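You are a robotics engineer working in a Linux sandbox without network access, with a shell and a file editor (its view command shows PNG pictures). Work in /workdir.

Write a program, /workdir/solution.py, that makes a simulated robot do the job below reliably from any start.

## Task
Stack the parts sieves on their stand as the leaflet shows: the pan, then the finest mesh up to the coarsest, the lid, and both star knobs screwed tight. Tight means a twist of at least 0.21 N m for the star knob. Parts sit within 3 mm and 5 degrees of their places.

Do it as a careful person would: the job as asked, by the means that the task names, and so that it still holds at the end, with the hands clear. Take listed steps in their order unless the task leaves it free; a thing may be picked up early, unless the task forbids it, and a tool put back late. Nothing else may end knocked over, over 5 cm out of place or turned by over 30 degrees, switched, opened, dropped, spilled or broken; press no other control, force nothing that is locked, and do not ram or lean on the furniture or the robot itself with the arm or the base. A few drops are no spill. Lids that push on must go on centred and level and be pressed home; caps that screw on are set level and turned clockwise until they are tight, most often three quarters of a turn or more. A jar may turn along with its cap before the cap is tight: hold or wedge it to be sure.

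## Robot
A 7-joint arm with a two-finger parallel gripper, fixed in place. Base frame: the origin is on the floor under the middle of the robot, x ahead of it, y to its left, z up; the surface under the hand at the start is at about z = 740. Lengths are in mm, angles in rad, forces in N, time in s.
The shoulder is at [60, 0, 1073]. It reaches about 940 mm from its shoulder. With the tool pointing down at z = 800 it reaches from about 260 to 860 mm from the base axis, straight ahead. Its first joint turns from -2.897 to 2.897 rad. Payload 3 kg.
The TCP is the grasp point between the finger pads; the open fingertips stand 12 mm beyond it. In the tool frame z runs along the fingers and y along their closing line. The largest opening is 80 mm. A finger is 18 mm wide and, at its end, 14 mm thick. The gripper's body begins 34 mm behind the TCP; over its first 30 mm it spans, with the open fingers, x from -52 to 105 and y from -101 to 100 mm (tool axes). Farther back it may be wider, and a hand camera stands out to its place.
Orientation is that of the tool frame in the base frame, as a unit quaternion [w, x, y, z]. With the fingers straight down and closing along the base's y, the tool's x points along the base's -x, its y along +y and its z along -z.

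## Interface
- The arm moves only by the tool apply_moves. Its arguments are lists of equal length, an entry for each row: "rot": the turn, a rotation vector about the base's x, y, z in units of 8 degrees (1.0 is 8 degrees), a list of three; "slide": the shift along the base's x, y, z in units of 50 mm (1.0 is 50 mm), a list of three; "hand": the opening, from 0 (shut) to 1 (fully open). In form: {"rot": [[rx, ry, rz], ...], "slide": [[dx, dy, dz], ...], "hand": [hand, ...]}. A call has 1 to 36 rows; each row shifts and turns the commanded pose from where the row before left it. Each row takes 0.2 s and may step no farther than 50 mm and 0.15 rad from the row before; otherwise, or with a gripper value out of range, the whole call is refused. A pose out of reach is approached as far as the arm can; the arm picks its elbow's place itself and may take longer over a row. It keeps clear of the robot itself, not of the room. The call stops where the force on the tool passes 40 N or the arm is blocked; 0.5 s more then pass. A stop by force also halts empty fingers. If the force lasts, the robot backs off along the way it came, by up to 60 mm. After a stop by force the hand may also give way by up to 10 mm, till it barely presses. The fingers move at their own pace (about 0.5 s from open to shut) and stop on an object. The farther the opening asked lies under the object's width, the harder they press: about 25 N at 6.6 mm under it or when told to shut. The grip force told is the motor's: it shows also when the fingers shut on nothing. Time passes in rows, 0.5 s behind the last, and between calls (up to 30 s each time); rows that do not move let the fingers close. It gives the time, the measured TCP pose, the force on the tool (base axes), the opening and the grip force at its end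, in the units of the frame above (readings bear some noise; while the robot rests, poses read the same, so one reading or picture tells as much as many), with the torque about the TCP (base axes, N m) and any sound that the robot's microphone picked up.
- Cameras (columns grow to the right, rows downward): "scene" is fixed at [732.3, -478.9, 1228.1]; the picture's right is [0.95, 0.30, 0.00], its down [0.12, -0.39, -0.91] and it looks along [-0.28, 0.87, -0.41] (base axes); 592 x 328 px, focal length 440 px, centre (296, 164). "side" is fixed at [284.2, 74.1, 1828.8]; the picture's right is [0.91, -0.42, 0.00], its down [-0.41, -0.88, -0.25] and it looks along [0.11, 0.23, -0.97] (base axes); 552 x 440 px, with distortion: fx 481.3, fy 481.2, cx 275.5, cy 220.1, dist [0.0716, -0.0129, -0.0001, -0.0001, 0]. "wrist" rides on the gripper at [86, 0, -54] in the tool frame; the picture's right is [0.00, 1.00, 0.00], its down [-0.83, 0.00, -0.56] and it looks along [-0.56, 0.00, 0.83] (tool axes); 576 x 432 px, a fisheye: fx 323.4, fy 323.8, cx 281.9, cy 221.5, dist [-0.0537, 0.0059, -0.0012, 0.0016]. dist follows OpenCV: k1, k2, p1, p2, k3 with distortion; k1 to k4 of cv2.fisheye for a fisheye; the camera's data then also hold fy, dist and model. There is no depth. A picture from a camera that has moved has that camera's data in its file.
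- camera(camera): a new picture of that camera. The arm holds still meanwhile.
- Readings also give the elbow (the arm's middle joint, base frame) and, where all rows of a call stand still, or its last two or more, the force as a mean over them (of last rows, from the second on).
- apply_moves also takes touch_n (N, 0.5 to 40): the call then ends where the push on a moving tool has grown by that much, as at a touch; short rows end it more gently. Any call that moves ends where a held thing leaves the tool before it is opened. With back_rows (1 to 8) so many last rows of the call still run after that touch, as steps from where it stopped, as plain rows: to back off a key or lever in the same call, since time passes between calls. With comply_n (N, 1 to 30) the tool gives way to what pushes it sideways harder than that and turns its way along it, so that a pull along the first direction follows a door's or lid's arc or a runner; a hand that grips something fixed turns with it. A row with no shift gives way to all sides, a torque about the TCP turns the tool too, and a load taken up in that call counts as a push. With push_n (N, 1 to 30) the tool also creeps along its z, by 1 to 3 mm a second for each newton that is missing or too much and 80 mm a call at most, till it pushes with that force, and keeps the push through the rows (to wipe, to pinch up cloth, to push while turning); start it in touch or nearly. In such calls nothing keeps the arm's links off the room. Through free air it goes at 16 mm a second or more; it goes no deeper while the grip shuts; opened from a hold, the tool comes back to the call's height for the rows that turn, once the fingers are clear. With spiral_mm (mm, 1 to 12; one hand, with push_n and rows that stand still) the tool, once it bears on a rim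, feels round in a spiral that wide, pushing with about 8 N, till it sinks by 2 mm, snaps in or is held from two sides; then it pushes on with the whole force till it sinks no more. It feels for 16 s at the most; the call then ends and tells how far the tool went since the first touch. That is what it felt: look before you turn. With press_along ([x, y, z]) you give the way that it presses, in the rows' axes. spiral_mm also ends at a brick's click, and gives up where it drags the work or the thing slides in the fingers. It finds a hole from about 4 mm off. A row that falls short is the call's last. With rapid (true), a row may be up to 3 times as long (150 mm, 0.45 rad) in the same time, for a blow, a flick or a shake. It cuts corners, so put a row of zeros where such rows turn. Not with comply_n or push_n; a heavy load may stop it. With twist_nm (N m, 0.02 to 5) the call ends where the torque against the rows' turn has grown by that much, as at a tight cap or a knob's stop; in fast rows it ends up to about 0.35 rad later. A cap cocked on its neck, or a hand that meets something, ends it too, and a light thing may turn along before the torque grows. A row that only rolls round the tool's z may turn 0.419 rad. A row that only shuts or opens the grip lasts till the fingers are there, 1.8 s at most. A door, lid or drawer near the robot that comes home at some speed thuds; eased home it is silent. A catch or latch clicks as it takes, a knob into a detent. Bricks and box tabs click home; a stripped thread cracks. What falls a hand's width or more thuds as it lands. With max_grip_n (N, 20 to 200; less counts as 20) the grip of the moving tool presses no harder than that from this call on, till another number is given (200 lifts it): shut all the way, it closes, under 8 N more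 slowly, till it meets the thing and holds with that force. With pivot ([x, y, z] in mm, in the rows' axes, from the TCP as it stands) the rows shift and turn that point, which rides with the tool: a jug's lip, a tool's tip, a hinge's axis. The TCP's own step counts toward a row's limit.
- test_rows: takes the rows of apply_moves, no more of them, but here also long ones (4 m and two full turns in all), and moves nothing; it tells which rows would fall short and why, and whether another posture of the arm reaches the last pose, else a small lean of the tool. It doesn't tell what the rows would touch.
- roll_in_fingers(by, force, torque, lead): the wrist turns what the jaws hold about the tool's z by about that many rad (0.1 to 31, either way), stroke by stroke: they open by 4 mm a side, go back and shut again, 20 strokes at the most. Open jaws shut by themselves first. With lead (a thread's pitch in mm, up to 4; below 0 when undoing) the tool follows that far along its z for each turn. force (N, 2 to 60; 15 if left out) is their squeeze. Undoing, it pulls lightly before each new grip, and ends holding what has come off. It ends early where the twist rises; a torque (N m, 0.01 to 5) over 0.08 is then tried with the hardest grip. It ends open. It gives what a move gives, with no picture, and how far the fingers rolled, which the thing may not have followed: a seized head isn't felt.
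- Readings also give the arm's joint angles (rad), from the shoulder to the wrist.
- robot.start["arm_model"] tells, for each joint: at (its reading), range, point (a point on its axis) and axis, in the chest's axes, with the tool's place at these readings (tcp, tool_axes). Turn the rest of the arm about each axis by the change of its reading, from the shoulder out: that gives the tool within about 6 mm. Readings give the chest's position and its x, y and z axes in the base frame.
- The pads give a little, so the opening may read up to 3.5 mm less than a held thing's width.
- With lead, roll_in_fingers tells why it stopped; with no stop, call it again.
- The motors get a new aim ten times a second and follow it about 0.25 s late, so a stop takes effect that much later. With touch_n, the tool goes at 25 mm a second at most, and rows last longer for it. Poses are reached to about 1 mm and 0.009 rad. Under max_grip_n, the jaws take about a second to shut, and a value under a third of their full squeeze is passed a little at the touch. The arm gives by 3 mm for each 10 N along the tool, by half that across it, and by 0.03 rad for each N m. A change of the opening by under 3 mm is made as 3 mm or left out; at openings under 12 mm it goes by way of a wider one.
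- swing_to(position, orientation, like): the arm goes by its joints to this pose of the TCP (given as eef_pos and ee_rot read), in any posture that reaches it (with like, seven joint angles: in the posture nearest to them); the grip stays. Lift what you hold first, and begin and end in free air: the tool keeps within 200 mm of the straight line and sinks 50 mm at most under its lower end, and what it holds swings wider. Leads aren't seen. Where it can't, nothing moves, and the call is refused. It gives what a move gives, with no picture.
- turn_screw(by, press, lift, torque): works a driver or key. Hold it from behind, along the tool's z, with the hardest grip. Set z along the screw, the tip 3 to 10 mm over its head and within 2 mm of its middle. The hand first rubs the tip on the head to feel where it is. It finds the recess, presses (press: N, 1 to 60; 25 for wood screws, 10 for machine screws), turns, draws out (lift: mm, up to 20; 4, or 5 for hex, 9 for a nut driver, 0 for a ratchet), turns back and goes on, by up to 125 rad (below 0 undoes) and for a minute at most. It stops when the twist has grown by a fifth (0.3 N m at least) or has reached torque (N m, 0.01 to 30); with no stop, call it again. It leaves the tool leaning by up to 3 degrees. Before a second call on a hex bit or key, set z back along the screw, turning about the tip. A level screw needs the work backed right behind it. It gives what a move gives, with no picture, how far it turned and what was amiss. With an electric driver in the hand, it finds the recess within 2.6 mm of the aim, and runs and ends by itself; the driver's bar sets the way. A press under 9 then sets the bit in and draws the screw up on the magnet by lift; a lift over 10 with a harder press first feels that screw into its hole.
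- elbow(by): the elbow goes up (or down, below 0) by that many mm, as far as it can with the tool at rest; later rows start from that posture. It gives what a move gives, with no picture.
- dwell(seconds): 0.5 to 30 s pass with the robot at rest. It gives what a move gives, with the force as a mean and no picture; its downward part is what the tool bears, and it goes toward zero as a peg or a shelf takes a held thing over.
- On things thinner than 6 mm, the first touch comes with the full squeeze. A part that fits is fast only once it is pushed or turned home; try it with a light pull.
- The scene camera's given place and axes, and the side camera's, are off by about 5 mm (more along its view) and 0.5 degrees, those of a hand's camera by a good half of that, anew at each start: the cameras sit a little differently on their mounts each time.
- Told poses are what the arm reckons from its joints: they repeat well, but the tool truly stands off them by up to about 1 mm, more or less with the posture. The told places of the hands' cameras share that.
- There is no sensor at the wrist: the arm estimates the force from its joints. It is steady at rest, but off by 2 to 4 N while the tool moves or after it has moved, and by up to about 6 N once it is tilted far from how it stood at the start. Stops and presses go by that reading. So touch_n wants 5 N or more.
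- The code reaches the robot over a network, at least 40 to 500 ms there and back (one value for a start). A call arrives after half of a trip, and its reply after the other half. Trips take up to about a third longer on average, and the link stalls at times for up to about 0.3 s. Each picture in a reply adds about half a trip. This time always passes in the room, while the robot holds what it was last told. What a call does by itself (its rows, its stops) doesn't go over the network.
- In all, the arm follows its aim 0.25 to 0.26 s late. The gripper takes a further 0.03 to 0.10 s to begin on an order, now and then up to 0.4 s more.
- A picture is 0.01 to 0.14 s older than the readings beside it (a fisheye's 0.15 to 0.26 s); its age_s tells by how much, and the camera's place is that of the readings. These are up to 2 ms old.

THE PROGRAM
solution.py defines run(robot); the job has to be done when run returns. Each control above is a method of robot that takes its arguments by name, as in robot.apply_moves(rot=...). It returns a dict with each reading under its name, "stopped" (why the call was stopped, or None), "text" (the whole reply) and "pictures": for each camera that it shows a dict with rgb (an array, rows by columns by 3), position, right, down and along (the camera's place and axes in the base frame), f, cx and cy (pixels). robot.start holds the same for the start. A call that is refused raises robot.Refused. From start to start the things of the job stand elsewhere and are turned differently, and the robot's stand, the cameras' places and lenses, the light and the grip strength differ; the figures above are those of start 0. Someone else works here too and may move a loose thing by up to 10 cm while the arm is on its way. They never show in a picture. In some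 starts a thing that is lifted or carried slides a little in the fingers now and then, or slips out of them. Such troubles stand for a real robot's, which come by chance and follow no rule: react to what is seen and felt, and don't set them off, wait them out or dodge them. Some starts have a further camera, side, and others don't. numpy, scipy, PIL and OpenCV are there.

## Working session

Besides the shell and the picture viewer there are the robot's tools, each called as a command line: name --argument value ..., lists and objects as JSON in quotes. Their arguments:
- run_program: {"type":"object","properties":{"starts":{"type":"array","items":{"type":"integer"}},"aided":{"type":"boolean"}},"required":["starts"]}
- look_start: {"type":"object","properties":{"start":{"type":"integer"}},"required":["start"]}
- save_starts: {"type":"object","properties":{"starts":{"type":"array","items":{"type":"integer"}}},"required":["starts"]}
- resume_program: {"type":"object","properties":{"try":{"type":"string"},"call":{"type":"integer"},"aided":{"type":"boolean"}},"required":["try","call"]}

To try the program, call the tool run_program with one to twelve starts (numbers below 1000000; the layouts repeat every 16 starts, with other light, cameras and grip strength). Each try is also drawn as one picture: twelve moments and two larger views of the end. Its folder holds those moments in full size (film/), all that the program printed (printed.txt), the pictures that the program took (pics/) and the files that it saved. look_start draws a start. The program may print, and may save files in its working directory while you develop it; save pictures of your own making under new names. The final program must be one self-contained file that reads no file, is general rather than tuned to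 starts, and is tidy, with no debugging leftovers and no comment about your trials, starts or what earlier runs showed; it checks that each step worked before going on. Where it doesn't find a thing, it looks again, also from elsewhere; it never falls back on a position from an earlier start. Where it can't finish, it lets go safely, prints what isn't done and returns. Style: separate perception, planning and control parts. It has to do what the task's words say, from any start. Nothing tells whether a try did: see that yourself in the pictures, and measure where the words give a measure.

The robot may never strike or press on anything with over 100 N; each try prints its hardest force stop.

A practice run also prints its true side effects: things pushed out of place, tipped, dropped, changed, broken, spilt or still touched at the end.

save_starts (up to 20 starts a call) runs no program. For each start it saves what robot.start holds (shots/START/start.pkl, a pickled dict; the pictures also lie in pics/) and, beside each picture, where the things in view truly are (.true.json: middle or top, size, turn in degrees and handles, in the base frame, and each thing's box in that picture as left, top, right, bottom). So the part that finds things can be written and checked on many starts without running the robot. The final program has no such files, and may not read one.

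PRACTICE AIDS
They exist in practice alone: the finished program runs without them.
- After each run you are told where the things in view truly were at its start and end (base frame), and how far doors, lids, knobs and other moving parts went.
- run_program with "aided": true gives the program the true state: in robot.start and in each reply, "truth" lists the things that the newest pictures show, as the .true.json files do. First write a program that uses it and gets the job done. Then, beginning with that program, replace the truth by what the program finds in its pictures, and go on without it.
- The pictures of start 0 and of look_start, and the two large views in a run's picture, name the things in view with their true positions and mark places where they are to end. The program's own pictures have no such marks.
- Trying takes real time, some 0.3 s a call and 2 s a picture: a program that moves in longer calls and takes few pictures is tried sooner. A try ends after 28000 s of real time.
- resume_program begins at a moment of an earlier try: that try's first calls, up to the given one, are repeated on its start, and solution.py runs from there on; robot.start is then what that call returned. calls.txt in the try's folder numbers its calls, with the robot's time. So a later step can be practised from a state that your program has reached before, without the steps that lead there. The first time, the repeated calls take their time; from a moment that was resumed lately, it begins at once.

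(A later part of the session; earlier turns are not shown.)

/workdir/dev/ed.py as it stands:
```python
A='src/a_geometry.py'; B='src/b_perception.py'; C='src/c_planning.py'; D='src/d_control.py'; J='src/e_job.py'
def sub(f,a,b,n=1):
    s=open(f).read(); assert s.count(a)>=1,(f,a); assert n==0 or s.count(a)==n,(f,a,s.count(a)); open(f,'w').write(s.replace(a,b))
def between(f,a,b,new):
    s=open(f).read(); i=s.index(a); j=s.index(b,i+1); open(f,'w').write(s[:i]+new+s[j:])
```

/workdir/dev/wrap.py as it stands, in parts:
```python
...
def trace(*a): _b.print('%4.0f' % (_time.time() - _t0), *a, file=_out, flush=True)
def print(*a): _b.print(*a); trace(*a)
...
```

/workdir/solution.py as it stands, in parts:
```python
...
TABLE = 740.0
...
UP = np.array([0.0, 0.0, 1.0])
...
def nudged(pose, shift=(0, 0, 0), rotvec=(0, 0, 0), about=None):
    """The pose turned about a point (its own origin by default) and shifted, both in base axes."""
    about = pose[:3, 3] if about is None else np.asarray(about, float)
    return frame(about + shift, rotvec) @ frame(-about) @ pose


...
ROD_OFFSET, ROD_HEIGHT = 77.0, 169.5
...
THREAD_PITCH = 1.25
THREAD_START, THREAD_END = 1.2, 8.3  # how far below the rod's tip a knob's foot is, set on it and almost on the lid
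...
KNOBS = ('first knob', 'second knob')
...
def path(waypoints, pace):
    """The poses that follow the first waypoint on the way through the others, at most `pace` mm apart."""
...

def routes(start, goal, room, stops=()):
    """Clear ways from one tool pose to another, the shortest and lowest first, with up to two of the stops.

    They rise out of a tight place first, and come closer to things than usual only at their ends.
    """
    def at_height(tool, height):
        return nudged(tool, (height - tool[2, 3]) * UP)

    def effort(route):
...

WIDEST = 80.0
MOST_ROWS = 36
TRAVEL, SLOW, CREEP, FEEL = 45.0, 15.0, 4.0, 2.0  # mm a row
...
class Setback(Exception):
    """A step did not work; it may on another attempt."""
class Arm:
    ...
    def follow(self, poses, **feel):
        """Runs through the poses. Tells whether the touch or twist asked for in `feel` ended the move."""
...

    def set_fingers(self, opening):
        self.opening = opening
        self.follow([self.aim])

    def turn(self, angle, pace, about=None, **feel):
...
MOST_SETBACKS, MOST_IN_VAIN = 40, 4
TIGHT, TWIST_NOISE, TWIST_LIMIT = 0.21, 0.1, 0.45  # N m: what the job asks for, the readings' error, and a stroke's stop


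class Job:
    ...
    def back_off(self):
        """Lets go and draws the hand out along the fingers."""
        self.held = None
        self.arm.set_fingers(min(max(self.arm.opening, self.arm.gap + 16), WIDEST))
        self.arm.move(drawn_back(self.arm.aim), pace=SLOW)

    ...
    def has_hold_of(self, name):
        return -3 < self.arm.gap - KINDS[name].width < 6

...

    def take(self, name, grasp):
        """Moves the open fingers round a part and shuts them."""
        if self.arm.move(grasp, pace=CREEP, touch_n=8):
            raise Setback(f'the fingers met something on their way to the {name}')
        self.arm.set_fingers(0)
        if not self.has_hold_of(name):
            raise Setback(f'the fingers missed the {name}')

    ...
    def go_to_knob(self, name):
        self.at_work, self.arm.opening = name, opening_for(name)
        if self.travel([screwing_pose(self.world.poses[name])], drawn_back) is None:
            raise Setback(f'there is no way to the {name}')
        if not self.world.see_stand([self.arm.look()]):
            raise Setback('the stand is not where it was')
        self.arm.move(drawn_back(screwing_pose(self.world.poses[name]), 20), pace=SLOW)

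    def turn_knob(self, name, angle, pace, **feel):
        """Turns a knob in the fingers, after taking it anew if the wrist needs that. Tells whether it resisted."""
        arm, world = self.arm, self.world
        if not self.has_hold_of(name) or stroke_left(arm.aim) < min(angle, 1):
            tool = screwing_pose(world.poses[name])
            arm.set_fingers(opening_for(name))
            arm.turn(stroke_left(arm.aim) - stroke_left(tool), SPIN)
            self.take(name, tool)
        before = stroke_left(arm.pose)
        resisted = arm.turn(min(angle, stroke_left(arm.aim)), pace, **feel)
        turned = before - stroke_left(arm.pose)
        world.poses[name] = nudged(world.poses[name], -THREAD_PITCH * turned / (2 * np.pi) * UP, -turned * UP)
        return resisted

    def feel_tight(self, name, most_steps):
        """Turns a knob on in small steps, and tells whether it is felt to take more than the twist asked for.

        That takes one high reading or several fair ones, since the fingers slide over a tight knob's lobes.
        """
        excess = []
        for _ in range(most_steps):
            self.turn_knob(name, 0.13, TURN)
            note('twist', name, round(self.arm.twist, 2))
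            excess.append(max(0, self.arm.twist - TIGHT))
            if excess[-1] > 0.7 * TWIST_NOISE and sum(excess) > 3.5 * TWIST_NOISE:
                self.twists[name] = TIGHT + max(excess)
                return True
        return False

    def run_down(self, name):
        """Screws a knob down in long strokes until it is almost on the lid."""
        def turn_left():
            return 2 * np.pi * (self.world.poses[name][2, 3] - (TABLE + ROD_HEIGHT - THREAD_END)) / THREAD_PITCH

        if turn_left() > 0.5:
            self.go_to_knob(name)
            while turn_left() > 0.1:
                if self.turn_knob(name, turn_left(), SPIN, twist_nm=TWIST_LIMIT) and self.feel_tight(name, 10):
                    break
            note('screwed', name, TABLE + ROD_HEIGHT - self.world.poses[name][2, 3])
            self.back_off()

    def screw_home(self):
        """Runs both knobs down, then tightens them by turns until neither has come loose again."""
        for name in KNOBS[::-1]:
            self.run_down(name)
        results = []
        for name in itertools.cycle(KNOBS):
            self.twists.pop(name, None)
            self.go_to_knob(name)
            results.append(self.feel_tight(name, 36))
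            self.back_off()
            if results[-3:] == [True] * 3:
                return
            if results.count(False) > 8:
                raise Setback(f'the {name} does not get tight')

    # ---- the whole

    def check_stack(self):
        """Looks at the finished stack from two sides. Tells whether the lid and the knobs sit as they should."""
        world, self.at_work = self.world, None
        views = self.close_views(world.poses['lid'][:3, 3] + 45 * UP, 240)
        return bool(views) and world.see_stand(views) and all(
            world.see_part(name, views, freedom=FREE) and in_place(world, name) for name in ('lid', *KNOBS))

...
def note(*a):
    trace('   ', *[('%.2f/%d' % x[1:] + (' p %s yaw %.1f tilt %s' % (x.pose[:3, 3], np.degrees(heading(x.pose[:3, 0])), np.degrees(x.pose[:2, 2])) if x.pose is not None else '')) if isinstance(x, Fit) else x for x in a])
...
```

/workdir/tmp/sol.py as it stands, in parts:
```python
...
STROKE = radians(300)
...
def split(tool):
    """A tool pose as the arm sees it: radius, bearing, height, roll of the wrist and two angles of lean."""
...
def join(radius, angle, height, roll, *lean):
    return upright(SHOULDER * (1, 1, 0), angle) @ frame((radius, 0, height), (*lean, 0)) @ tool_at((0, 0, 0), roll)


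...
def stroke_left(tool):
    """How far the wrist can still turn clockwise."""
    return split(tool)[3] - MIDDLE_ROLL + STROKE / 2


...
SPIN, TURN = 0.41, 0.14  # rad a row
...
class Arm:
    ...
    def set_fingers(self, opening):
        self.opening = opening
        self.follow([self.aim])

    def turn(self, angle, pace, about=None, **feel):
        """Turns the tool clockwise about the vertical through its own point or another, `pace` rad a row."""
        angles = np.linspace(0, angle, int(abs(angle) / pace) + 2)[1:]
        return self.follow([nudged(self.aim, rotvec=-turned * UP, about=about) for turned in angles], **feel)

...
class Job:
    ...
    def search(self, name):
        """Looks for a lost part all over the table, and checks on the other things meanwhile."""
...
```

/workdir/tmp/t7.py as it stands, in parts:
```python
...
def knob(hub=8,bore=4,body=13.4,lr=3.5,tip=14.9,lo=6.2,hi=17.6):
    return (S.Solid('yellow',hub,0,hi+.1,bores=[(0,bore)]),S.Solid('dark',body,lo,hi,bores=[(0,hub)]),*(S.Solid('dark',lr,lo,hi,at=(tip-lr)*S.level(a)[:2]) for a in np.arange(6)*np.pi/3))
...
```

```bash
cd /workdir; grep "twist \|screwed\|^ *[0-9]* #[0-9]* pic" runs/024_start10/trace.txt | sed -n '/screwed/,$p' | awk '{ if ($2=="twist") printf "%s ", $5; else if ($3=="pic") {print ""; print $0} else print $0 }' | cut -c1-330; grep -m1 -o "gap 2[78].[0-9]/[0-9]*" runs/024_start10/trace.txt; for s in 1 2 3 4 5 6 7 8 10 11 12 15; do echo -n "$s: "; grep -m1 -o "gap 2[78].[0-9]/[0-9]*" runs/024_start$s/trace.txt | tr '\n' ' '; grep -c "twist " runs/024_start$s/trace.txt; done
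```

```text
 600     screwed second knob 8.299872743267542

 605 #245 pic 56 ('star knob', [524.0, 177.0], 908.0, 47.0, 0)
 721     screwed first knob 8.30055992504117

 731 #286 pic 57 ('star knob', [524.0, 177.0], 901.0, -20.0, 0)
-0.07 0.17 0.01 0.15 0.24 0.1 0.0 0.19 -0.04 0.18 0.12 0.2 -0.05 -0.09 0.14 0.08 -0.03 0.09 0.17 0.35 0.06 0.08 0.16 0.24 0.23 0.33 0.34 
 835 #323 pic 58 ('red coars', [469.0, 230.0], 850.0, 92.0, 0) ('blue siev', [469.0, 230.0], 882.0, 136.0, 0) ('star knob', [524.0, 177.0], 901.0, 152.0, 0) ('star knob', [415.0, 285.0], 901.0, 50.0, 0)
0.07 0.04 0.14 0.05 0.41 0.02 0.19 0.03 0.35 0.2 0.06 0.23 0.39 
 892 #346 pic 59 ('blue siev', [469.0, 230.0], 882.0, 136.0, 0) ('star knob', [524.0, 177.0], 901.0, 153.0, 0)
0.11 -0.13 -0.07 0.15 0.15 0.07 0.09 0.07 0.18 0.09 -0.14 -0.13 0.31 0.19 -0.01 -0.3 -0.26 0.23 0.05 0.08 -0.29 -0.07 0.07 0.01 0.29 -0.19 -0.19 0.15 0.12 -0.01 0.08 -0.12 0.15 -0.13 0.02 -0.01 
 997 #393 pic 60 ('blue siev', [469.0, 230.0], 882.0, 135.0, 0) ('star knob', [415.0, 285.0], 901.0, -46.0, 0)
-0.14 0.11 0.38 0.27 0.28 0.0 -0.08 0.03 0.23 0.15 0.1 -0.29 -0.27 0.08 0.14 0.16 -0.07 0.02 -0.01 -0.04 0.05 -0.01 -0.14 0.13 0.05 0.17 0.0 -0.1 0.11 0.09 0.23 -0.08 -0.29 0.09 0.0 0.17 
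1111 #439 pic 61 ('star knob', [523.0, 177.0], 901.0, 151.0, 0)
0.33 0.06 -0.08 -0.42 0.29 -0.05 -0.05 -0.07 0.07 0.09 0.0 0.14 -0.19 0.14 0.2 -0.08 -0.02 -0.24 0.08 0.28 0.02 -0.05 -0.21 0.43 
1187 #473 pic 62 ('red coars', [469.0, 230.0], 850.0, 92.0, 0) ('blue siev', [468.0, 230.0], 882.0, 135.0, 0) ('star knob', [523.0, 176.0], 901.0, 150.0, 0) ('star knob', [414.0, 285.0], 901.0, -85.0, 0)
0.07 0.25 0.18 0.04 0.16 -0.04 0.25 0.28 0.14 0.02 0.16 0.38 0.19 0.11 0.12 0.01 0.28 0.01 0.16 0.2 0.57 
1274 #504 pic 63 ('star knob', [522.0, 176.0], 901.0, 150.0, 0)
0.21 0.35 0.06 -0.05 0.26 0.29 0.22 0.03 0.08 0.27 0.26 0.03 -0.14 -0.03 0.26 0.33 
1329 #530 pic 64

1333 #533 pic 65
gap 28.6/20
1: gap 28.0/45 47
2: gap 28.6/22 223
3: gap 28.1/40 51
4: gap 28.3/45 45
5: gap 28.6/30 52
6: gap 27.6/32 52
7: gap 28.3/41 48
8: gap 27.3/36 43
10: gap 28.6/20 173
11: gap 27.6/26 52
12: gap 27.6/33 44
15: gap 28.7/28 56
```

```bash
cd /workdir; grep "#28[5-9] \|#29[0-9] " runs/024_start10/trace.txt | cut -c1-200; grep "#50[0-9] " runs/024_start10/trace.txt | cut -c1-200; cat dev/ex15.py | head -50; cat dev/base.py
```

```text
 730 #285 apply 18  -> t 475.3 [524.1, 177.5, 987.4] F [0.8, -1.0, -0.5] M [0.31, -0.06, 0.07] gap 43.7/0  
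 731 #286 pic 57 ('star knob', [524.0, 177.0], 901.0, -20.0, 0)
 733 #287 apply 5  -> t 477.4 [525.0, 176.4, 937.5] F [-0.3, 0.1, -0.7] M [0.06, -0.16, 0.0] gap 43.7/0  
 733 #288 apply 1  -> t 478.1 [525.0, 176.5, 937.6] F [-0.3, 0.2, -0.8] M [0.05, -0.17, 0.0] gap 43.7/0  
 734 #289 apply 1  -> t 478.9 [525.0, 176.5, 937.6] F [-0.3, 0.2, -0.7] M [0.06, -0.16, 0.0] gap 43.7/0  
 736 #290 apply 7 {'touch_n': 8} -> t 480.9 [523.3, 177.3, 915.7] F [1.2, 0.2, 0.0] M [-0.12, -0.15, 0.06] gap 43.7/0  
 741 #291 apply 1  -> t 482.4 [523.5, 177.6, 915.9] F [1.0, -0.3, 0.6] M [0.0, -0.13, 0.04] gap 28.6/20  
 745 #292 apply 1  -> t 483.2 [523.5, 177.7, 915.9] F [0.8, -2.1, -1.4] M [0.24, 0.05, -0.09] gap 28.6/20  
 749 #293 apply 1  -> t 484.0 [523.5, 177.8, 915.8] F [1.0, 0.5, 0.8] M [0.09, 0.04, 0.15] gap 28.6/20  
 752 #294 apply 1  -> t 484.8 [523.5, 177.8, 915.8] F [1.3, 2.4, -0.7] M [-0.22, 0.19, -0.01] gap 28.6/20  
 756 #295 apply 1  -> t 485.6 [523.5, 177.6, 916.0] F [0.7, -0.3, -0.3] M [0.1, 0.04, 0.13] gap 28.6/20  
 760 #296 apply 1  -> t 486.4 [523.5, 177.7, 916.0] F [0.2, 0.1, 0.3] M [0.1, -0.05, 0.22] gap 28.6/20  
 763 #297 apply 1  -> t 487.2 [523.6, 177.7, 915.9] F [1.4, 1.4, -0.4] M [-0.1, 0.21, 0.08] gap 28.6/20  
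 767 #298 apply 1  -> t 488.0 [523.7, 177.8, 915.9] F [0.1, -0.3, -0.3] M [0.11, 0.01, -0.02] gap 28.6/20  
 771 #299 apply 1  -> t 488.8 [523.7, 177.8, 915.9] F [1.9, 1.0, -2.7] M [0.13, -0.17, 0.17] gap 28.6/20  
1267 #500 apply 1  -> t 711.5 [413.4, 285.5, 913.8] F [1.3, 0.5, -0.5] M [0.11, -0.06, 0.19] gap 43.7/0  
1268 #501 apply 6  -> t 713.3 [415.0, 283.9, 984.5] F [1.1, 0.9, -2.3] M [-0.02, 0.17, 0.05] gap 43.7/0  
1273 #503 apply 24  -> t 718.8 [522.2, 176.6, 984.4] F [2.2, 1.2, -1.0] M [-0.15, 0.37, 0.08] gap 43.7/0  
1274 #504 pic 63 ('star knob', [522.0, 176.0], 901.0, 150.0, 0)
1276 #505 apply 5  -> t 720.9 [522.3, 177.0, 934.5] F [-0.3, -1.5, 0.0] M [0.12, -0.06, -0.07] gap 43.7/0  
1276 #506 apply 1  -> t 721.7 [522.2, 176.9, 934.5] F [-0.3, -1.5, 0.1] M [0.11, -0.07, -0.08] gap 43.7/0  
1277 #507 apply 1  -> t 722.5 [522.2, 176.9, 934.6] F [-0.3, -1.5, 0.1] M [0.11, -0.06, -0.07] gap 43.7/0  
1278 #508 apply 6 {'touch_n': 8} -> t 724.3 [522.2, 176.9, 914.5] F [0.6, -0.5, -0.2] M [-0.04, 0.04, 0.02] gap 43.7/0  
1281 #509 apply 1  -> t 725.3 [522.4, 176.4, 914.5] F [0.8, -1.4, -1.3] M [0.28, -0.22, 0.03] gap 27.8/20  


def run(robot):
    arm = Arm.__new__(Arm); arm.robot, arm.reading = robot, robot.start; arm.aim, arm.opening = arm.pose, 44
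    def truth(xy):
        r = robot.camera(camera='wrist')
        trace([(t['name'][:9], t['centre'], t['yaw'], t['tilt']) for t in r['truth'] if t['name'][:4] in ('star', 'blue') or 'stand' in t['name']])
        return min((t for t in r['truth'] if 'knob' in t['name']), key=lambda t: norm(np.subtract(t['centre'][:2], xy)))
    def spin(angle, rate, **kw):
        n = int(np.ceil(abs(angle) / rate)); a = arm.aim
        return arm.follow([nudged(a, rotvec=angle * k / n * UP) for k in range(1, n + 1)], **kw)
    def roll(): return split(arm.aim)[3]
    def goto(xy):
        arm.move(tool_at((*arm.aim[:2, 3], 985), bearing(arm.aim[:3, 3]) + roll())); 
        p = np.array([*xy, 985.]); arm.move(tool_at(p, bearing(p) + radians(170))); t = truth(xy)
        yaw = bearing(p) + radians(165); yaw += wrap(radians(t['yaw']) - yaw, np.pi / 3)
        p[2] = t['foot_top_z'][0] + 15; arm.move(tool_at(p + 30 * UP, yaw), tool_at(p, yaw), pace=SLOW)
    def regrip(drop):
        arm.set_fingers(42); back = (radians(196) - roll()) // (np.pi / 3) * np.pi / 3
        spin(back, 0.41); arm.shift(-drop * UP); arm.set_fingers(0)
    A, B = (489.3, 351.7), (381.0, 461.0)
    goto(B); arm.set_fingers(0)
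    for k in range(5):
        trace('FAST', spin(radians(-104) - roll(), 0.41, twist_nm=0.2), np.degrees(roll())); regrip(1.04)
    arm.set_fingers(44); goto(A); arm.set_fingers(0)
    trace('FAST', spin(radians(-104) - roll(), 0.41, twist_nm=0.2)); arm.set_fingers(44)
    for xy, step, top in ((B, 0.3, 0.25), (A, 0.3, 0.45), (B, 0.1, 0.45), (A, 0.05, 0.45)):
        goto(xy); arm.set_fingers(0); total = 0; m0 = arm.reading['moment'][2]; trace('KNOB', xy, m0)
        while total < 10:
            if roll() < radians(-90): regrip(1)
            spin(-step, 0.15); total += step; m = arm.reading['moment'][2]; trace('STEP %.2f %.2f' % (total, m))
            if m - m0 > top: break
        arm.set_fingers(44)
    robot.dwell(seconds=30)
    for xy in (B, A):
        goto(xy); arm.set_fingers(0); a = roll(); trace('PROOF', spin(-1.5, 0.05, twist_nm=0.35), np.degrees(a - roll())); arm.set_fingers(44)
    goto(B)
import numpy as np, json, pickle
from scipy.spatial.transform import Rotation as Rot
R0=np.diag([-1.,1,-1]); rad=np.radians
def Rz(a): return Rot.from_rotvec([0,0,a]).as_matrix()
def down(yaw,pitch=0.): return Rz(yaw)@Rot.from_rotvec([0,-pitch,0]).as_matrix()@R0
def quatR(q): return Rot.from_quat([q[1],q[2],q[3],q[0]]).as_matrix()
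class A:
    def __init__(s,robot,hand=1.0):
        s.r=robot; s.last=robot.start; s.hand=hand; s.shots=[]; s.sync()
    def sync(s): s.cp=s.p; s.cR=s.R
    @property
    def p(s): return np.array(s.last['eef_pos'],float)
    @property
    def R(s): return quatR(s.last['ee_rot'])
    def go(s,p=None,R=None,hand=None,step=40,turn=0.14,show=True,still=0,**kw):
        p=s.cp if p is None else np.array(p,float); R=s.cR if R is None else R
        if hand is not None: s.hand=hand
        d=p-s.cp; w=Rot.from_matrix(R@s.cR.T).as_rotvec()
        n=max(1,int(np.ceil(max(np.linalg.norm(d)/step,np.linalg.norm(w)/turn))))
        rot=[list(w/n/np.radians(8))]*n+[[0,0,0]]*still; sl=[list(d/n/50)]*n+[[0,0,0]]*still
        s.cp,s.cR=p,R
        for i in range(0,len(rot),36):
            s.last=s.r.apply_moves(rot=rot[i:i+36],slide=sl[i:i+36],hand=[s.hand]*len(rot[i:i+36]),**kw)
            if s.last['stopped']: s.sync(); break
        if show: s.say('go %s'%np.round(p,1))
        return s.last
    def by(s,d,**kw): return s.go(s.cp+np.array(d,float),**kw)
    def say(s,t):
        l=s.last
        extra=[x for x in l['text'].split('\n') if x.split(':')[0] not in ('clock','eef_pos','ee_rot','ft_force','moment','finger_gap','grasp_force','joint angles','elbow','chest position','chest axes',"joints allow a turn about the tool's z of")]
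        z=s.R[:,2]
        print(t,'->',l['eef_pos'],'yaw %.1f tilt %.2f %.2f'%(np.degrees(np.arctan2(-s.R[1,0],-s.R[0,0])),np.degrees(z[0]),np.degrees(z[1])),'F',l['ft_force'],'M',l['moment'],'gap',l['finger_gap'],l['grasp_force'],'t',l['clock'],(l['stopped'] or '')[:60],[e[:300] for e in extra if not e.startswith('mean force') and e!=l['stopped']] or '')
    def shot(s,cam='wrist'):
        r=s.r.camera(camera=cam); r['arm']=s.last; s.shots.append((cam,r)); s.truth=r.get('truth'); return r['pictures'][cam]
    def tell(s,*names):
        for t in s.truth:
            if any(n in t['name'] for n in names): print('   TRUTH',t['name'],t['centre'],t['yaw'],t['tilt'],t['foot_top_z'])
    def cam_at(s,target,dist,yaw,pitch=0.):
        R=down(yaw,pitch); along=R@np.array([-0.5625,0,0.8268])
        c=np.array(target,float)-dist*along
        return c-R@np.array([86,0,-54.]),R
    def save(s): pickle.dump(s.shots,open('shots.pkl','wb'))
```

```bash
cd /workdir; cat > dev/ex16.py <<'E'


def run(robot):
    arm = Arm.__new__(Arm); arm.robot, arm.reading = robot, robot.start; arm.aim, arm.opening = arm.pose, 0; arm.idle_twists = [0]
    def truth(tag):
        r = robot.camera(camera='wrist')
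        trace('TRUTH', tag, [(t['name'][:9], t['centre'], t['yaw']) for t in r['truth'] if t['name'][:4] in ('star', 'blue') or 'stand' in t['name']])
    def mz(): return arm.reading['moment'][2]
    def rewind():
        arm.set_fingers(44); arm.turn(stroke_left(arm.aim) - STROKE + 0.1, SPIN); arm.set_fingers(0)
    truth('start')
    for k in range(6):
        arm.turn(0.5, TURN); trace('COARSE', mz(), arm.gap); truth(k)
    rewind()
    for k in range(45):
        arm.turn(0.035, TURN); trace('FINE', k, round(np.degrees(stroke_left(arm.pose)), 1), mz(), arm.gap, arm.reading['grasp_force'])
    truth('fine')
    for k in range(22):
        arm.turn(0.07, TURN); a, g = mz(), arm.gap; arm.set_fingers(36); b = mz(); arm.set_fingers(0)
        trace('DIFF', k, round(np.degrees(stroke_left(arm.pose)), 1), a, b, round(a - b, 2), g, mz())
    truth('diff')
    rewind()
    arm.turn(4.5, SPIN); truth('fast')
    rewind()
    arm.turn(4.5, SPIN); truth('fast')
    arm.set_fingers(44)
    r = robot.roll_in_fingers(by=4, force=60, torque=0.5); trace(r['text']); truth('roll')
E
sh dev/mk dev/ex16.py
```

```text
(no output)
```

resume_program --try "024_start10" --call 291 --aided true

```text
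start 10: the program crashed; ended at 606 s after 133 calls; force stops 0; side effects: sv knob1 is still touched; picture: runs/025_start10/film.png
truly, at the start (base frame, mm): grey catch pan middle [551.0, 40.0, 759.0], turned 36.0 degrees; yellow fine sieve middle [119.0, 506.0, 759.0], turned 11.0 degrees; green medium sieve middle [775.0, 47.0, 759.0], turned -49.0 degrees; red coarse sieve middle [268.0, 340.0, 759.0], turned 27.0 degrees; blue sieve lid middle [424.0, 610.0, 761.0], turned -165.0 degrees; star knob middle [556.0, 304.0, 749.0], turned -39.0 degrees; star knob middle [642.0, -51.0, 749.0], turned 179.0 degrees; sieve stand middle [470.0, 230.0, 825.0], turned -45.0 degrees
truly, at the end (base frame, mm): grey catch pan middle [456.0, 247.0, 774.0], turned 109.0 degrees; yellow fine sieve middle [457.0, 246.0, 805.0], turned -4.0 degrees; green medium sieve middle [456.0, 246.0, 837.0], turned 26.0 degrees; red coarse sieve middle [456.0, 246.0, 869.0], turned 92.0 degrees; blue sieve lid middle [455.0, 246.0, 903.0], turned 135.0 degrees; star knob middle [510.0, 192.0, 910.0], turned 135.0 degrees; star knob middle [401.0, 301.0, 910.0], turned 50.0 degrees; sieve stand middle [456.0, 247.0, 825.0], turned -45.0 degrees; leaflet middle [731.0, 419.0, 873.0], turned -35.0 degrees
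Traceback (most recent call last):
  File "solution.py", line 1431, in run
    try: _run(spy)
         ~~~~^^^^^
  File "solution.py", line 1401, in run
    arm.turn(4.5, SPIN); truth('fast')
    ~~~~~~~~^^^^^^^^^^^
  File "solution.py", line 985, in turn
    return self.follow([nudged(self.aim, rotvec=-turned * UP, about=about) for turned in angles], **feel)
           ~~~~~~~~~~~^^^^^^^^^^^^^^^^^^^^^^^^^^^^^^^^^^^^^^^^^^^^^^^^^^^^^^^^^^^^^^^^^^^^^^^^^^^^^^^^^^^
  File "solution.py", line 960, in follow
    raise Setback(reply['stopped'])
<run_path>.Setback: stopped in row 11: the held thing left the tool; the commanded pose is now the measured one
```

```bash
cd /workdir; grep "TRUTH\|COARSE\|FINE\|DIFF" runs/025_start10/trace.txt | cut -c1-220; tail -12 runs/025_start10/trace.txt | cut -c1-220
```

```text
 450 TRUTH start [('blue siev', [469.0, 230.0, 903.0], 135.0), ('star knob', [524.0, 177.0, 910.0], -20.0), ('star knob', [415.0, 285.0, 910.0], 50.0), ('sieve sta', [469.0, 231.0, 825.0], -45.0)]
 454 COARSE 0.12 28.6
 455 TRUTH 0 [('blue siev', [469.0, 230.0, 903.0], 135.0), ('star knob', [524.0, 177.0, 910.0], -49.0), ('star knob', [415.0, 285.0, 910.0], 50.0), ('sieve sta', [469.0, 231.0, 825.0], -45.0)]
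 459 COARSE 0.16 28.6
 459 TRUTH 1 [('blue siev', [469.0, 230.0, 903.0], 135.0), ('star knob', [524.0, 177.0, 910.0], -77.0), ('star knob', [415.0, 285.0, 910.0], 50.0), ('sieve sta', [469.0, 231.0, 825.0], -45.0)]
 463 COARSE 0.02 28.6
 464 TRUTH 2 [('blue siev', [469.0, 230.0, 903.0], 135.0), ('star knob', [524.0, 177.0, 910.0], -106.0), ('star knob', [415.0, 285.0, 910.0], 50.0), ('sieve sta', [469.0, 231.0, 825.0], -45.0)]
 468 COARSE 0.07 28.6
 469 TRUTH 3 [('blue siev', [469.0, 230.0, 904.0], 135.0), ('star knob', [524.0, 177.0, 910.0], -135.0), ('star knob', [415.0, 285.0, 910.0], 50.0), ('sieve sta', [469.0, 231.0, 825.0], -45.0)]
 472 COARSE 0.16 28.6
 473 TRUTH 4 [('blue siev', [469.0, 230.0, 904.0], 135.0), ('star knob', [524.0, 177.0, 910.0], -163.0), ('star knob', [415.0, 285.0, 910.0], 50.0), ('sieve sta', [469.0, 231.0, 825.0], -45.0)]
 476 COARSE 0.01 27.8
 477 TRUTH 5 [('blue siev', [469.0, 230.0, 903.0], 135.0), ('star knob', [524.0, 177.0, 910.0], 180.0), ('star knob', [415.0, 285.0, 910.0], 50.0), ('sieve sta', [469.0, 231.0, 825.0], -45.0)]
 482 FINE 0 292.5 0.02 28.1 19.8
 483 FINE 1 290.6 -0.01 28.1 19.6
 484 FINE 2 288.6 0.01 28.1 20.2
 486 FINE 3 286.6 0.02 28.1 20.2
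 487 FINE 4 284.7 0.06 28.1 20.4
 489 FINE 5 283.0 0.05 28.1 20.2
 490 FINE 6 280.9 0.12 28.1 19.5
 492 FINE 7 278.9 0.13 28.1 19.7
 493 FINE 8 276.9 0.27 28.1 19.7
 495 FINE 9 274.9 0.44 28.1 20.6
 496 FINE 10 273.0 0.36 28.4 20.0
 498 FINE 11 270.7 0.15 28.6 19.8
 499 FINE 12 268.8 0.17 28.6 19.4
 501 FINE 13 266.7 0.38 28.6 19.7
 502 FINE 14 264.6 0.29 28.9 19.9
 504 FINE 15 262.5 0.31 28.9 19.8
 505 FINE 16 260.7 0.28 28.9 20.1
 507 FINE 17 258.7 0.17 28.9 20.2
 508 FINE 18 256.6 0.21 28.9 19.9
 509 FINE 19 254.5 0.13 28.6 19.8
 511 FINE 20 252.5 0.06 28.6 19.9
 512 FINE 21 250.4 0.19 28.4 19.9
 514 FINE 22 248.2 -0.04 28.1 19.9
 515 FINE 23 246.1 -0.09 28.1 20.2
 517 FINE 24 244.3 0.06 27.8 20.2
 518 FINE 25 242.6 0.17 27.8 20.0
 520 FINE 26 240.8 0.23 27.8 20.5
 521 FINE 27 238.7 0.35 27.8 19.7
 523 FINE 28 236.5 0.24 27.8 20.3
 525 FINE 29 234.8 0.17 27.8 20.1
 526 FINE 30 232.8 0.42 27.8 19.8
 528 FINE 31 230.7 0.25 28.1 19.9
 529 FINE 32 228.7 0.25 28.1 19.9
 531 FINE 33 226.5 0.22 28.4 20.1
 532 FINE 34 224.2 0.06 28.6 20.0
 534 FINE 35 222.4 0.22 28.6 19.9
 536 FINE 36 220.1 0.24 28.9 19.8
 537 FINE 37 218.4 0.19 28.9 20.1
 539 FINE 38 216.5 0.3 28.9 19.5
 540 FINE 39 214.2 0.24 28.9 20.0
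 542 FINE 40 212.2 0.19 28.9 20.0
 543 FINE 41 210.1 0.1 28.9 19.8
 545 FINE 42 208.2 0.29 28.6 20.1
 546 FINE 43 206.0 -0.05 28.6 19.6
 548 FINE 44 203.9 0.07 28.4 20.2
 549 TRUTH fine [('blue siev', [469.0, 230.0, 903.0], 135.0), ('star knob', [524.0, 177.0, 910.0], 149.0), ('star knob', [415.0, 285.0, 910.0], 50.0), ('sieve sta', [469.0, 231.0, 825.0], -45.0)]
 553 DIFF 0 199.9 -0.17 -0.19 0.02 27.8 -0.3
 557 DIFF 1 196.1 0.4 -0.12 0.52 27.8 -0.15
 560 DIFF 2 191.7 0.31 0.0 0.31 28.1 0.07
 564 DIFF 3 187.9 0.2 -0.05 0.25 28.6 -0.04
 568 DIFF 4 183.8 0.09 -0.27 0.36 28.6 -0.27
 571 DIFF 5 180.0 -0.04 -0.03 -0.01 28.9 -0.07
 575 DIFF 6 176.1 0.3 0.09 0.21 28.9 0.13
 578 DIFF 7 171.6 0.24 -0.04 0.28 28.9 -0.17
 581 DIFF 8 167.9 0.07 0.07 0.0 28.6 0.06
 585 DIFF 9 163.8 0.0 -0.22 0.22 28.1 -0.18
 589 DIFF 10 159.7 0.25 -0.05 0.3 27.8 -0.1
 593 DIFF 11 155.7 0.47 -0.05 0.52 27.8 0.25
 596 DIFF 12 151.7 0.44 0.15 0.29 28.4 0.09
 601 DIFF 13 148.2 0.21 0.06 0.15 28.6 0.08
 604 DIFF 14 143.8 0.18 -0.15 0.33 28.9 -0.11
 609 DIFF 15 139.9 0.23 0.02 0.21 28.9 0.02
 613 DIFF 16 136.3 0.2 0.03 0.17 28.9 0.01
 617 DIFF 17 131.7 0.01 0.06 -0.05 28.6 -0.07
 621 DIFF 18 128.1 -0.19 -0.24 0.05 28.1 -0.24
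 626 DIFF 19 124.1 0.19 0.18 0.01 27.8 0.07
 630 DIFF 20 120.8 0.4 -0.01 0.41 27.8 -0.11
 634 DIFF 21 116.4 0.37 0.16 0.21 28.1 0.13
 635 TRUTH diff [('blue siev', [469.0, 229.0, 903.0], 135.0), ('star knob', [524.0, 175.0, 910.0], 146.0), ('star knob', [415.0, 284.0, 910.0], 49.0), ('sieve sta', [470.0, 230.0, 825.0], -45.0)]
 630 #125 apply 1  -> t 594.9 [525.2, 176.7, 915.8] F [0.9, -0.7, -1.4] M [0.13, -0.07, -0.11] gap 27.8/20  
 630 DIFF 20 120.8 0.4 -0.01 0.41 27.8 -0.11
 632 #126 apply 1  -> t 595.8 [524.9, 176.3, 915.9] F [4.7, -4.0, -1.0] M [0.12, 0.12, 0.37] gap 28.1/20  
 633 #127 apply 1  -> t 597.2 [524.9, 176.3, 915.8] F [1.1, 0.5, -1.1] M [0.09, 0.08, 0.16] gap 36.2/0  
 634 #128 apply 1  -> t 598.2 [524.9, 176.3, 915.8] F [1.4, 0.3, -1.1] M [0.2, 0.1, 0.13] gap 28.1/20  
 634 DIFF 21 116.4 0.37 0.16 0.21 28.1 0.13
 635 #129 pic 8 ('green med', [470.0, 228.0], 818.0, 26.0, 0) ('red coars', [470.0, 229.0], 850.0, 92.0, 0) ('blue siev', [469.0, 229.0], 882.0, 135.0, 0) ('star knob', [524.0, 175.0], 901.0, 146.0, 0) ('star knob', [415
 635 TRUTH diff [('blue siev', [469.0, 229.0, 903.0], 135.0), ('star knob', [524.0, 175.0, 910.0], 146.0), ('star knob', [415.0, 284.0, 910.0], 49.0), ('sieve sta', [470.0, 230.0, 825.0], -45.0)]
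 636 #130 apply 1  -> t 599.4 [524.9, 176.3, 915.8] F [1.1, 0.5, -1.1] M [0.09, 0.09, 0.16] gap 44.3/0  
 637 #131 apply 8  -> t 601.5 [523.4, 177.4, 915.7] F [0.7, 0.0, -1.1] M [-0.11, 0.0, 0.06] gap 44.3/0  
 639 #132 apply 1  -> t 602.5 [524.6, 175.5, 915.6] F [2.7, -5.5, 1.1] M [0.07, 0.07, 0.07] gap 28.4/20  
 645 #133 apply 11  -> t 606.0 [525.9, 175.6, 916.2] F [1.7, 0.0, -1.0] M [0.03, 0.05, 0.03] gap 0.0/14 stopped in row 11: the held thing left the tool; the commanded pose is 
```

```bash
cd /workdir; cat > tmp/tw.py <<'E'
import sys,re
for f in sys.argv[1:]:
    print('==',f); L=open(f+'/trace.txt').read().split('\n'); row=[]
    on=False
    for i,l in enumerate(L):
        if 'screwed' in l: on=True
        if not on: continue
        if ' twist ' in l:
            g=re.search(r'gap ([\d.]+)/',L[i-1]); row.append('%s/%s'%(l.split()[-1].replace('0.','.'),g.group(1)[1:]))
        elif ' pic ' in l:
            if row: print('   ',' '.join(row)); row=[]
            print(re.findall(r"'star knob', (\[.*?\]), [\d.]+, ([-\d.]+)",l))
E
python3 tmp/tw.py runs/024_start{1,3,4,5,6,7,8,11,12,15} | cut -c1-600
```

```text
== runs/024_start1
[('[488.0, 352.0]', '-115.0')]
[('[488.0, 352.0]', '179.0')]
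    -.02/7.4 -.04/7.4 -.04/7.4 .04/7.4 .1/7.4 -.01/7.4 .0/7.4 .17/7.4 .05/7.4 -.06/7.4 .06/7.4 .04/7.4 -.07/7.4 .05/7.4 .11/7.4 -.05/7.4 -.04/7.4 .12/7.4 .01/7.4 .05/7.4 .2/7.4 .26/7.4 .38/7.4 .31/7.4 .3/7.4
[('[380.0, 462.0]', '-159.0')]
    .03/7.4 -.03/7.4 .06/7.4 .11/7.4 -.05/7.4 .0/7.4 .17/7.4 .1/7.4 .24/7.4 .11/7.4 .18/7.4 .25/7.4 .16/7.4 .33/7.4 .37/7.4 .27/7.4 .18/7.4 .17/7.4 .4/7.4
[('[488.0, 352.0]', '-5.0')]
    .27/8.6 .31/8.0 .4/7.4
[]
[]
== runs/024_start3
[('[645.0, 156.0]', '-101.0')]
[('[645.0, 156.0]', '-167.0')]
    -.15/7.5 .03/7.5 -.04/7.5 -.02/7.5 .09/7.5 .06/7.5 -.02/7.5 .02/7.5 .12/7.5 .14/7.5 .15/7.5 -.02/7.5 -.08/7.5 -.05/7.5 .01/7.5 -.04/7.5 .08/7.5 -.02/7.5 -.04/7.5 .02/7.5 .12/7.5 .11/7.5 .33/7.5 .56/7.5
[('[645.0, 2.0]', '85.0')]
    -.01/8.4 -.01/8.4 .25/8.4 .15/8.4 -.01/8.4 .15/8.4 .11/8.4 .22/8.4 .22/8.4 .18/8.4 .18/8.4 .16/8.4 .3/8.4 .21/8.4 .22/8.4 .4/8.4
[('[645.0, 156.0]', '16.0')]
    .65/8.1
[]
[]
== runs/024_start4
[('[524.0, 318.0]', '-174.0')]
[('[524.0, 317.0]', '122.0')]
    .05/8.3 .02/8.3 -.07/8.3 -.09/8.3 -.19/8.3 -.03/8.3 .11/8.2 .0/8.2 -.06/8.2 -.02/8.2 -.01/8.2 .08/8.2 -.02/8.2 .02/8.2 -.05/8.2 .03/8.2 .0/8.2 .1/8.3 .17/8.3 .11/8.3 .22/8.3 .15/8.3 .26/8.3 .41/8.3 .51/8.3
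[('[415.0, 425.0]', '-49.0')]
    .02/7.5 -.03/7.5 .04/7.5 .03/7.5 .19/7.5 .08/7.5 .16/7.5 .12/7.5 .24/7.4 .24/7.5 .24/7.5 .17/7.5 .13/7.5 .21/7.5 .3/7.5 .42/7.5
[('[524.0, 317.0]', '-63.0')]
    .41/8.5 .2/8.3 .18/7.7 .86/7.5
[]
[]
== runs/024_start5
[('[557.0, 284.0]', '50.0')]
[('[557.0, 284.0]', '-13.0')]
    -.07/7.9 .07/7.9 .07/7.9 -.06/7.9 .02/7.9 -.03/7.9 .12/7.9 .11/7.9 -.06/7.9 .16/7.9 -.01/7.9 .14/7.9 -.1/7.9 -.04/7.9 .01/7.7 .07/7.5 .12/7.5 -.02/7.5 .1/7.5 -.01/7.5 .14/7.5 .16/7.5 .08/7.5 .37/7.5 .38/7.5 .53/7.5
[('[449.0, 393.0]', '-170.0'), ('[557.0, 284.0]', '160.0')]
    .2/7.5 .1/7.5 -.06/7.5 -.02/7.5 .01/7.5 .08/7.5 .18/7.5 .2/7.5 .13/7.5 .1/7.5 .05/7.5 .02/7.5 .22/7.5 .13/7.5 .19/7.5 .23/7.5 .34/7.5 .28/7.5 .21/7.5 .17/7.5 .21/7.5 .33/7.5
[('[557.0, 284.0]', '160.0')]
    .29/8.8 .23/8.3 -.08/7.7 .64/7.9
[]
[]
== runs/024_start6
[('[560.0, 282.0]', '115.0')]
[('[563.0, 278.0]', '45.0')]
    .06/8.6 .07/8.6 .04/8.6 .0/8.6 .04/8.6 -.06/8.6 .05/8.6 .03/8.6 .09/8.6 .05/8.6 .05/8.6 .06/8.6 .0/8.6 .0/8.6 .05/8.6 .13/8.6 .03/8.6 .09/8.6 .07/8.6 .12/8.6 .14/8.7 .3/8.7 .24/8.6 .04/7.9 .28/7.5 .45/7.6
[('[456.0, 388.0]', '140.0')]
    .09/8.5 .1/8.5 .09/8.5 .15/8.5 .14/8.5 .1/8.5 .11/8.5 .07/8.5 .17/8.5 .14/8.5 .1/8.5 .17/8.5 .18/8.5 .23/8.5 .14/8.5 .16/8.5 .27/8.6 .4/8.6 .2/8.7 .2/8.2 .27/7.6 .29/7.6
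[('[563.0, 278.0]', '-131.0')]
    .37/8.7 .2/8.4 -.18/7.6 .53/8.1
[]
[]
== runs/024_start7
[('[644.0, 57.0]', '-28.0')]
[('[644.0, 60.0]', '-103.0'), ('[645.0, -94.0]', '-164.0')]
    -.02/7.6 -.13/7.6 -.12/7.6 .09/7.6 .01/7.6 .0/7.6 -.01/7.6 -.06/7.6 .02/7.6 .0/7.6 .04/7.6 .04/7.6 -.05/7.6 -.01/7.6 .04/7.6 .11/7.6 .05/7.6 .06/7.6 .11/7.6 .17/7.6 .14/7.6 .21/7.6 .33/7.6 .47/7.6
[('[645.0, -94.0]', '-164.0')]
    .1/8.3 .09/8.3 .0/8.3 .04/8.3 .01/8.3 .04/8.3 .01/8.3 .02/8.3 .11/8.3 .17/8.3 .12/8.3 .06/8.3 .14/7.6 .27/7.6 .11/7.6 .26/7.6 .25/7.6 .35/7.6 .47/7.6
[('[643.0, 60.0]', '79.0'), ('[645.0, -94.0]', '69.0')]
    .55/8.1 .27/8.5 .25/8.5 .03/7.8 .58/7.6
[]
[]
== runs/024_start8
[('[312.0, 388.0]', '83.0')]
[('[312.0, 387.0]', '19.0')]
    .2/7.6 .1/7.6 -.01/7.6 -.03/7.6 .0/7.6 .08/7.6 .08/7.6 .04/7.6 .08/7.6 .13/7.6 -.02/7.6 .0/7.6 .03/7.6 .02/7.6 .14/7.6 .04/7.6 .18/7.6 .04/7.6 .15/7.6 .25/7.6 .16/7.6 .21/7.6 .47/7.6 .55/7.6
[('[203.0, 496.0]', '-80.0')]
    .21/8.5 .01/8.5 .13/8.5 .15/8.5 .12/8.5 .05/8.5 .15/8.5 .14/8.5 .07/8.5 .03/8.5 .25/8.2 .11/7.9 .16/7.6 .31/7.6 .19/7.6 .1/7.6 .23/7.6 .5/7.6
[('[312.0, 386.0]', '-158.0')]
    .61/8.2
[]
[]
== runs/024_start11
[('[454.0, 388.0]', '119.0')]
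[('[454.0, 387.0]', '1.0')]
    .23/7.6 .0/7.6 .07/7.6 -.04/7.6 .14/7.6 .13/7.6 .1/7.6 .11/7.6 -.04/7.6 .07/7.6 .0/7.6 .12/7.6 .09/7.6 .1/7.6 .09/7.6 .14/7.6 .14/7.6 .14/7.6 .02/7.6 .12/7.6 .28/7.6 .44/7.6 .14/7.6 .34/7.6
[('[345.0, 496.0]', '30.0')]
    .04/7.6 -.06/7.6 .04/7.6 .19/7.6 .02/7.6 .16/7.6 .13/7.6 .03/7.6 -.05/7.6 .14/7.6 .17/7.6 .16/7.6 .17/7.6 .1/7.6 .09/7.6 .51/7.6 .36/7.6
[('[454.0, 388.0]', '-176.0')]
    .23/8.3 .32/8.9 -.02/8.7 -.04/8.1 .42/7.7 .0/8.5 .0/8.9 -.04/8.7 -.18/7.9 .27/7.7 .28/8.5
[]
[]
== runs/024_start12
[('[645.0, -147.0]', '71.0')]
[('[645.0, -147.0]', '6.0')]
    .01/8.6 .11/8.6 .16/8.6 .07/8.6 .04/8.6 .12/8.6 .22/8.6 .2/8.6 .18/8.6 .15/8.6 .01/8.6 .11/8.6 .32/8.6 .18/8.6 .19/8.6 .21/8.6 .33/8.6 .11/8.6 .18/8.6 .13/8.6 .2/8.6 .05/7.8 .33/7.6
[('[645.0, 7.0]', '-34.0'), ('[645.0, -147.0]', '-153.0')]
    .11/7.6 -.05/7.6 .1/7.6 -.03/7.6 .07/7.6 .03/7.6 .1/7.6 .04/7.6 .15/7.6 .31/7.6 .18/7.6 .1/7.6 .11/7.6 .17/7.6 .19/7.6 .29/7.6 .11/7.6 .24/7.6 .49/7.6
[('[645.0, -147.0]', '-153.0')]
    .54/7.6 .57/8.1
[]
[]
== runs/024_start15
[('[489.0, 424.0]', '20.0')]
[('[489.0, 423.0]', '-48.0')]
    -.1/8.3 .03/8.3 -.05/8.3 -.02/8.3 .02/8.3 .02/8.3 .03/8.3 -.05/8.3 -.05/8.3 .02/8.3 -.1/8.3 -.01/8.3 .1/8.3 .01/8.3 -.06/8.3 .21/8.3 .12/8.3 .04/8.3 .12/8.3 .07/8.3 .15/8.3 .3/8.3 .27/8.7 .17/8.7 -.07/8.3 .3/7.6 .37/7.6
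[('[380.0, 532.0]', '-99.0')]
    -.07/8.3 .13/8.3 .03/8.3 .11/8.3 .09/8.3 .11/8.3 .09/8.3 -.03/8.3 .11/7.6 .09/7.6 .19/7.6 .01/7.6 -.06/7.6 .19/7.6 .28/7.6 .15/7.6 .11/7.6 .19/7.6 .22/7.6 .51/7.6
[('[489.0, 423.0]', '136.0')]
    .18/8.7 .04/8.3 -.07/7.6 .36/8.0 .2/8.7 .29/8.7 .01/8.3 .26/7.6 .29/8.3
[]
[]
```

```bash
cd /workdir; python3 - <<'E'
import sys; sys.path.insert(0,'dev')
from ed import *
sub(D,"WIDEST = 80.0\n","WIDEST, FULL_GRIP = 80.0, 200.0\n")
sub(D,"""    def set_fingers(self, opening):
        self.opening = opening
        self.follow([self.aim])
""","""    def set_fingers(self, opening, force=FULL_GRIP):
        self.opening = opening
        self.follow([self.aim], max_grip_n=force)
""")
sub(J,"""TIGHT, TWIST_NOISE, TWIST_LIMIT = 0.21, 0.1, 0.45  # N m: what the job asks for, the readings' error, and a stroke's stop
""","""TIGHT, TWIST_MARGIN, TWIST_LIMIT = 0.21, 0.05, 0.4  # N m: what the job asks for, room for error, and a stroke's stop
CLUTCH_GRIP = 27.0  # N: the fingers then slide round a knob at about twice the twist asked for
PRISED = 1.8  # mm by which the fingers open, in all, as they slide over two of a knob's corners
""")
sub(J,"def take(self, name, grasp):","def take(self, name, grasp, force=FULL_GRIP):")
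sub(J,"""        self.arm.set_fingers(0)
        if not self.has_hold_of(name):
            raise Setback(f'the fingers missed""","""        self.arm.set_fingers(0, force)
        if not self.has_hold_of(name):
            raise Setback(f'the fingers missed""")
sub(J,"            self.take(name, tool)\n","            self.take(name, tool, CLUTCH_GRIP)\n")
sub(J,"""        world.poses[name] = nudged(world.poses[name], -THREAD_PITCH * turned / (2 * np.pi) * UP, -turned * UP)
""","""        sunk = THREAD_PITCH * min(turned, thread_left(world.poses[name])) / (2 * np.pi)
        world.poses[name] = nudged(world.poses[name], -sunk * UP, -turned * UP)
""")
between(J,"    def feel_tight(","    # ---- the whole",'''    def feel_tight(self, name, most_steps):
        """Turns a knob on in small steps, and tells whether it stands fast under more than the twist asked for.

        The arm's readings are rough, so the fingers also have to be felt sliding round the knob.
        """
        twists, gaps = [], []
        for _ in range(most_steps):
            self.turn_knob(name, 0.13, TURN)
            note('twist', name, round(self.arm.twist, 2))
            twists.append(self.arm.twist)
            gaps.append(self.arm.gap)
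            if np.maximum(np.diff(gaps), 0).sum() > PRISED and sorted(twists)[-2] > TIGHT + TWIST_MARGIN:
                self.twists[name] = sorted(twists)[-2]
                return True
        return False

    def run_down(self, name):
        """Screws a knob down in long strokes until it is almost on the lid."""
        if thread_left(self.world.poses[name]) > 0.5:
            self.go_to_knob(name)
            while (angle := thread_left(self.world.poses[name])) > 0.1:
                if self.turn_knob(name, angle, SPIN, twist_nm=TWIST_LIMIT) and self.feel_tight(name, 15):
                    break
            note('screwed', name, TABLE + ROD_HEIGHT - self.world.poses[name][2, 3])
            self.back_off()

    def screw_home(self):
        """Runs both knobs down, then tightens them by turns until each has been tight twice running."""
        for name in KNOBS[::-1]:
            self.run_down(name)
        results = []
        for name in itertools.cycle(KNOBS):
            self.twists.pop(name, None)
            self.go_to_knob(name)
            results.append(self.feel_tight(name, 60))
            self.back_off()
            if results[-4:] == [True] * 4:
                return
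            if results.count(False) > 4:
                raise Setback(f'the {name} does not get tight')

''')
sub(C,'''def routes(start''','''def thread_left(knob):
    """How far a knob on its rod has to be turned to be almost on the lid."""
    return 2 * np.pi * max(0, knob[2, 3] - (TABLE + ROD_HEIGHT - THREAD_END)) / THREAD_PITCH


def routes(start''')
E
python3 --version; sh dev/mk; python3 -c "import ast;ast.parse(open('solution.py').read())"; grep -c "twist_nm': 0.45} .*stopped" runs/024_start*/trace.txt
```

```text
Python 3.13.15
runs/024_start1/trace.txt:0
runs/024_start10/trace.txt:0
runs/024_start11/trace.txt:0
runs/024_start12/trace.txt:0
runs/024_start15/trace.txt:0
runs/024_start2/trace.txt:0
runs/024_start3/trace.txt:1
runs/024_start4/trace.txt:0
runs/024_start5/trace.txt:0
runs/024_start6/trace.txt:0
runs/024_start7/trace.txt:0
runs/024_start8/trace.txt:0
```

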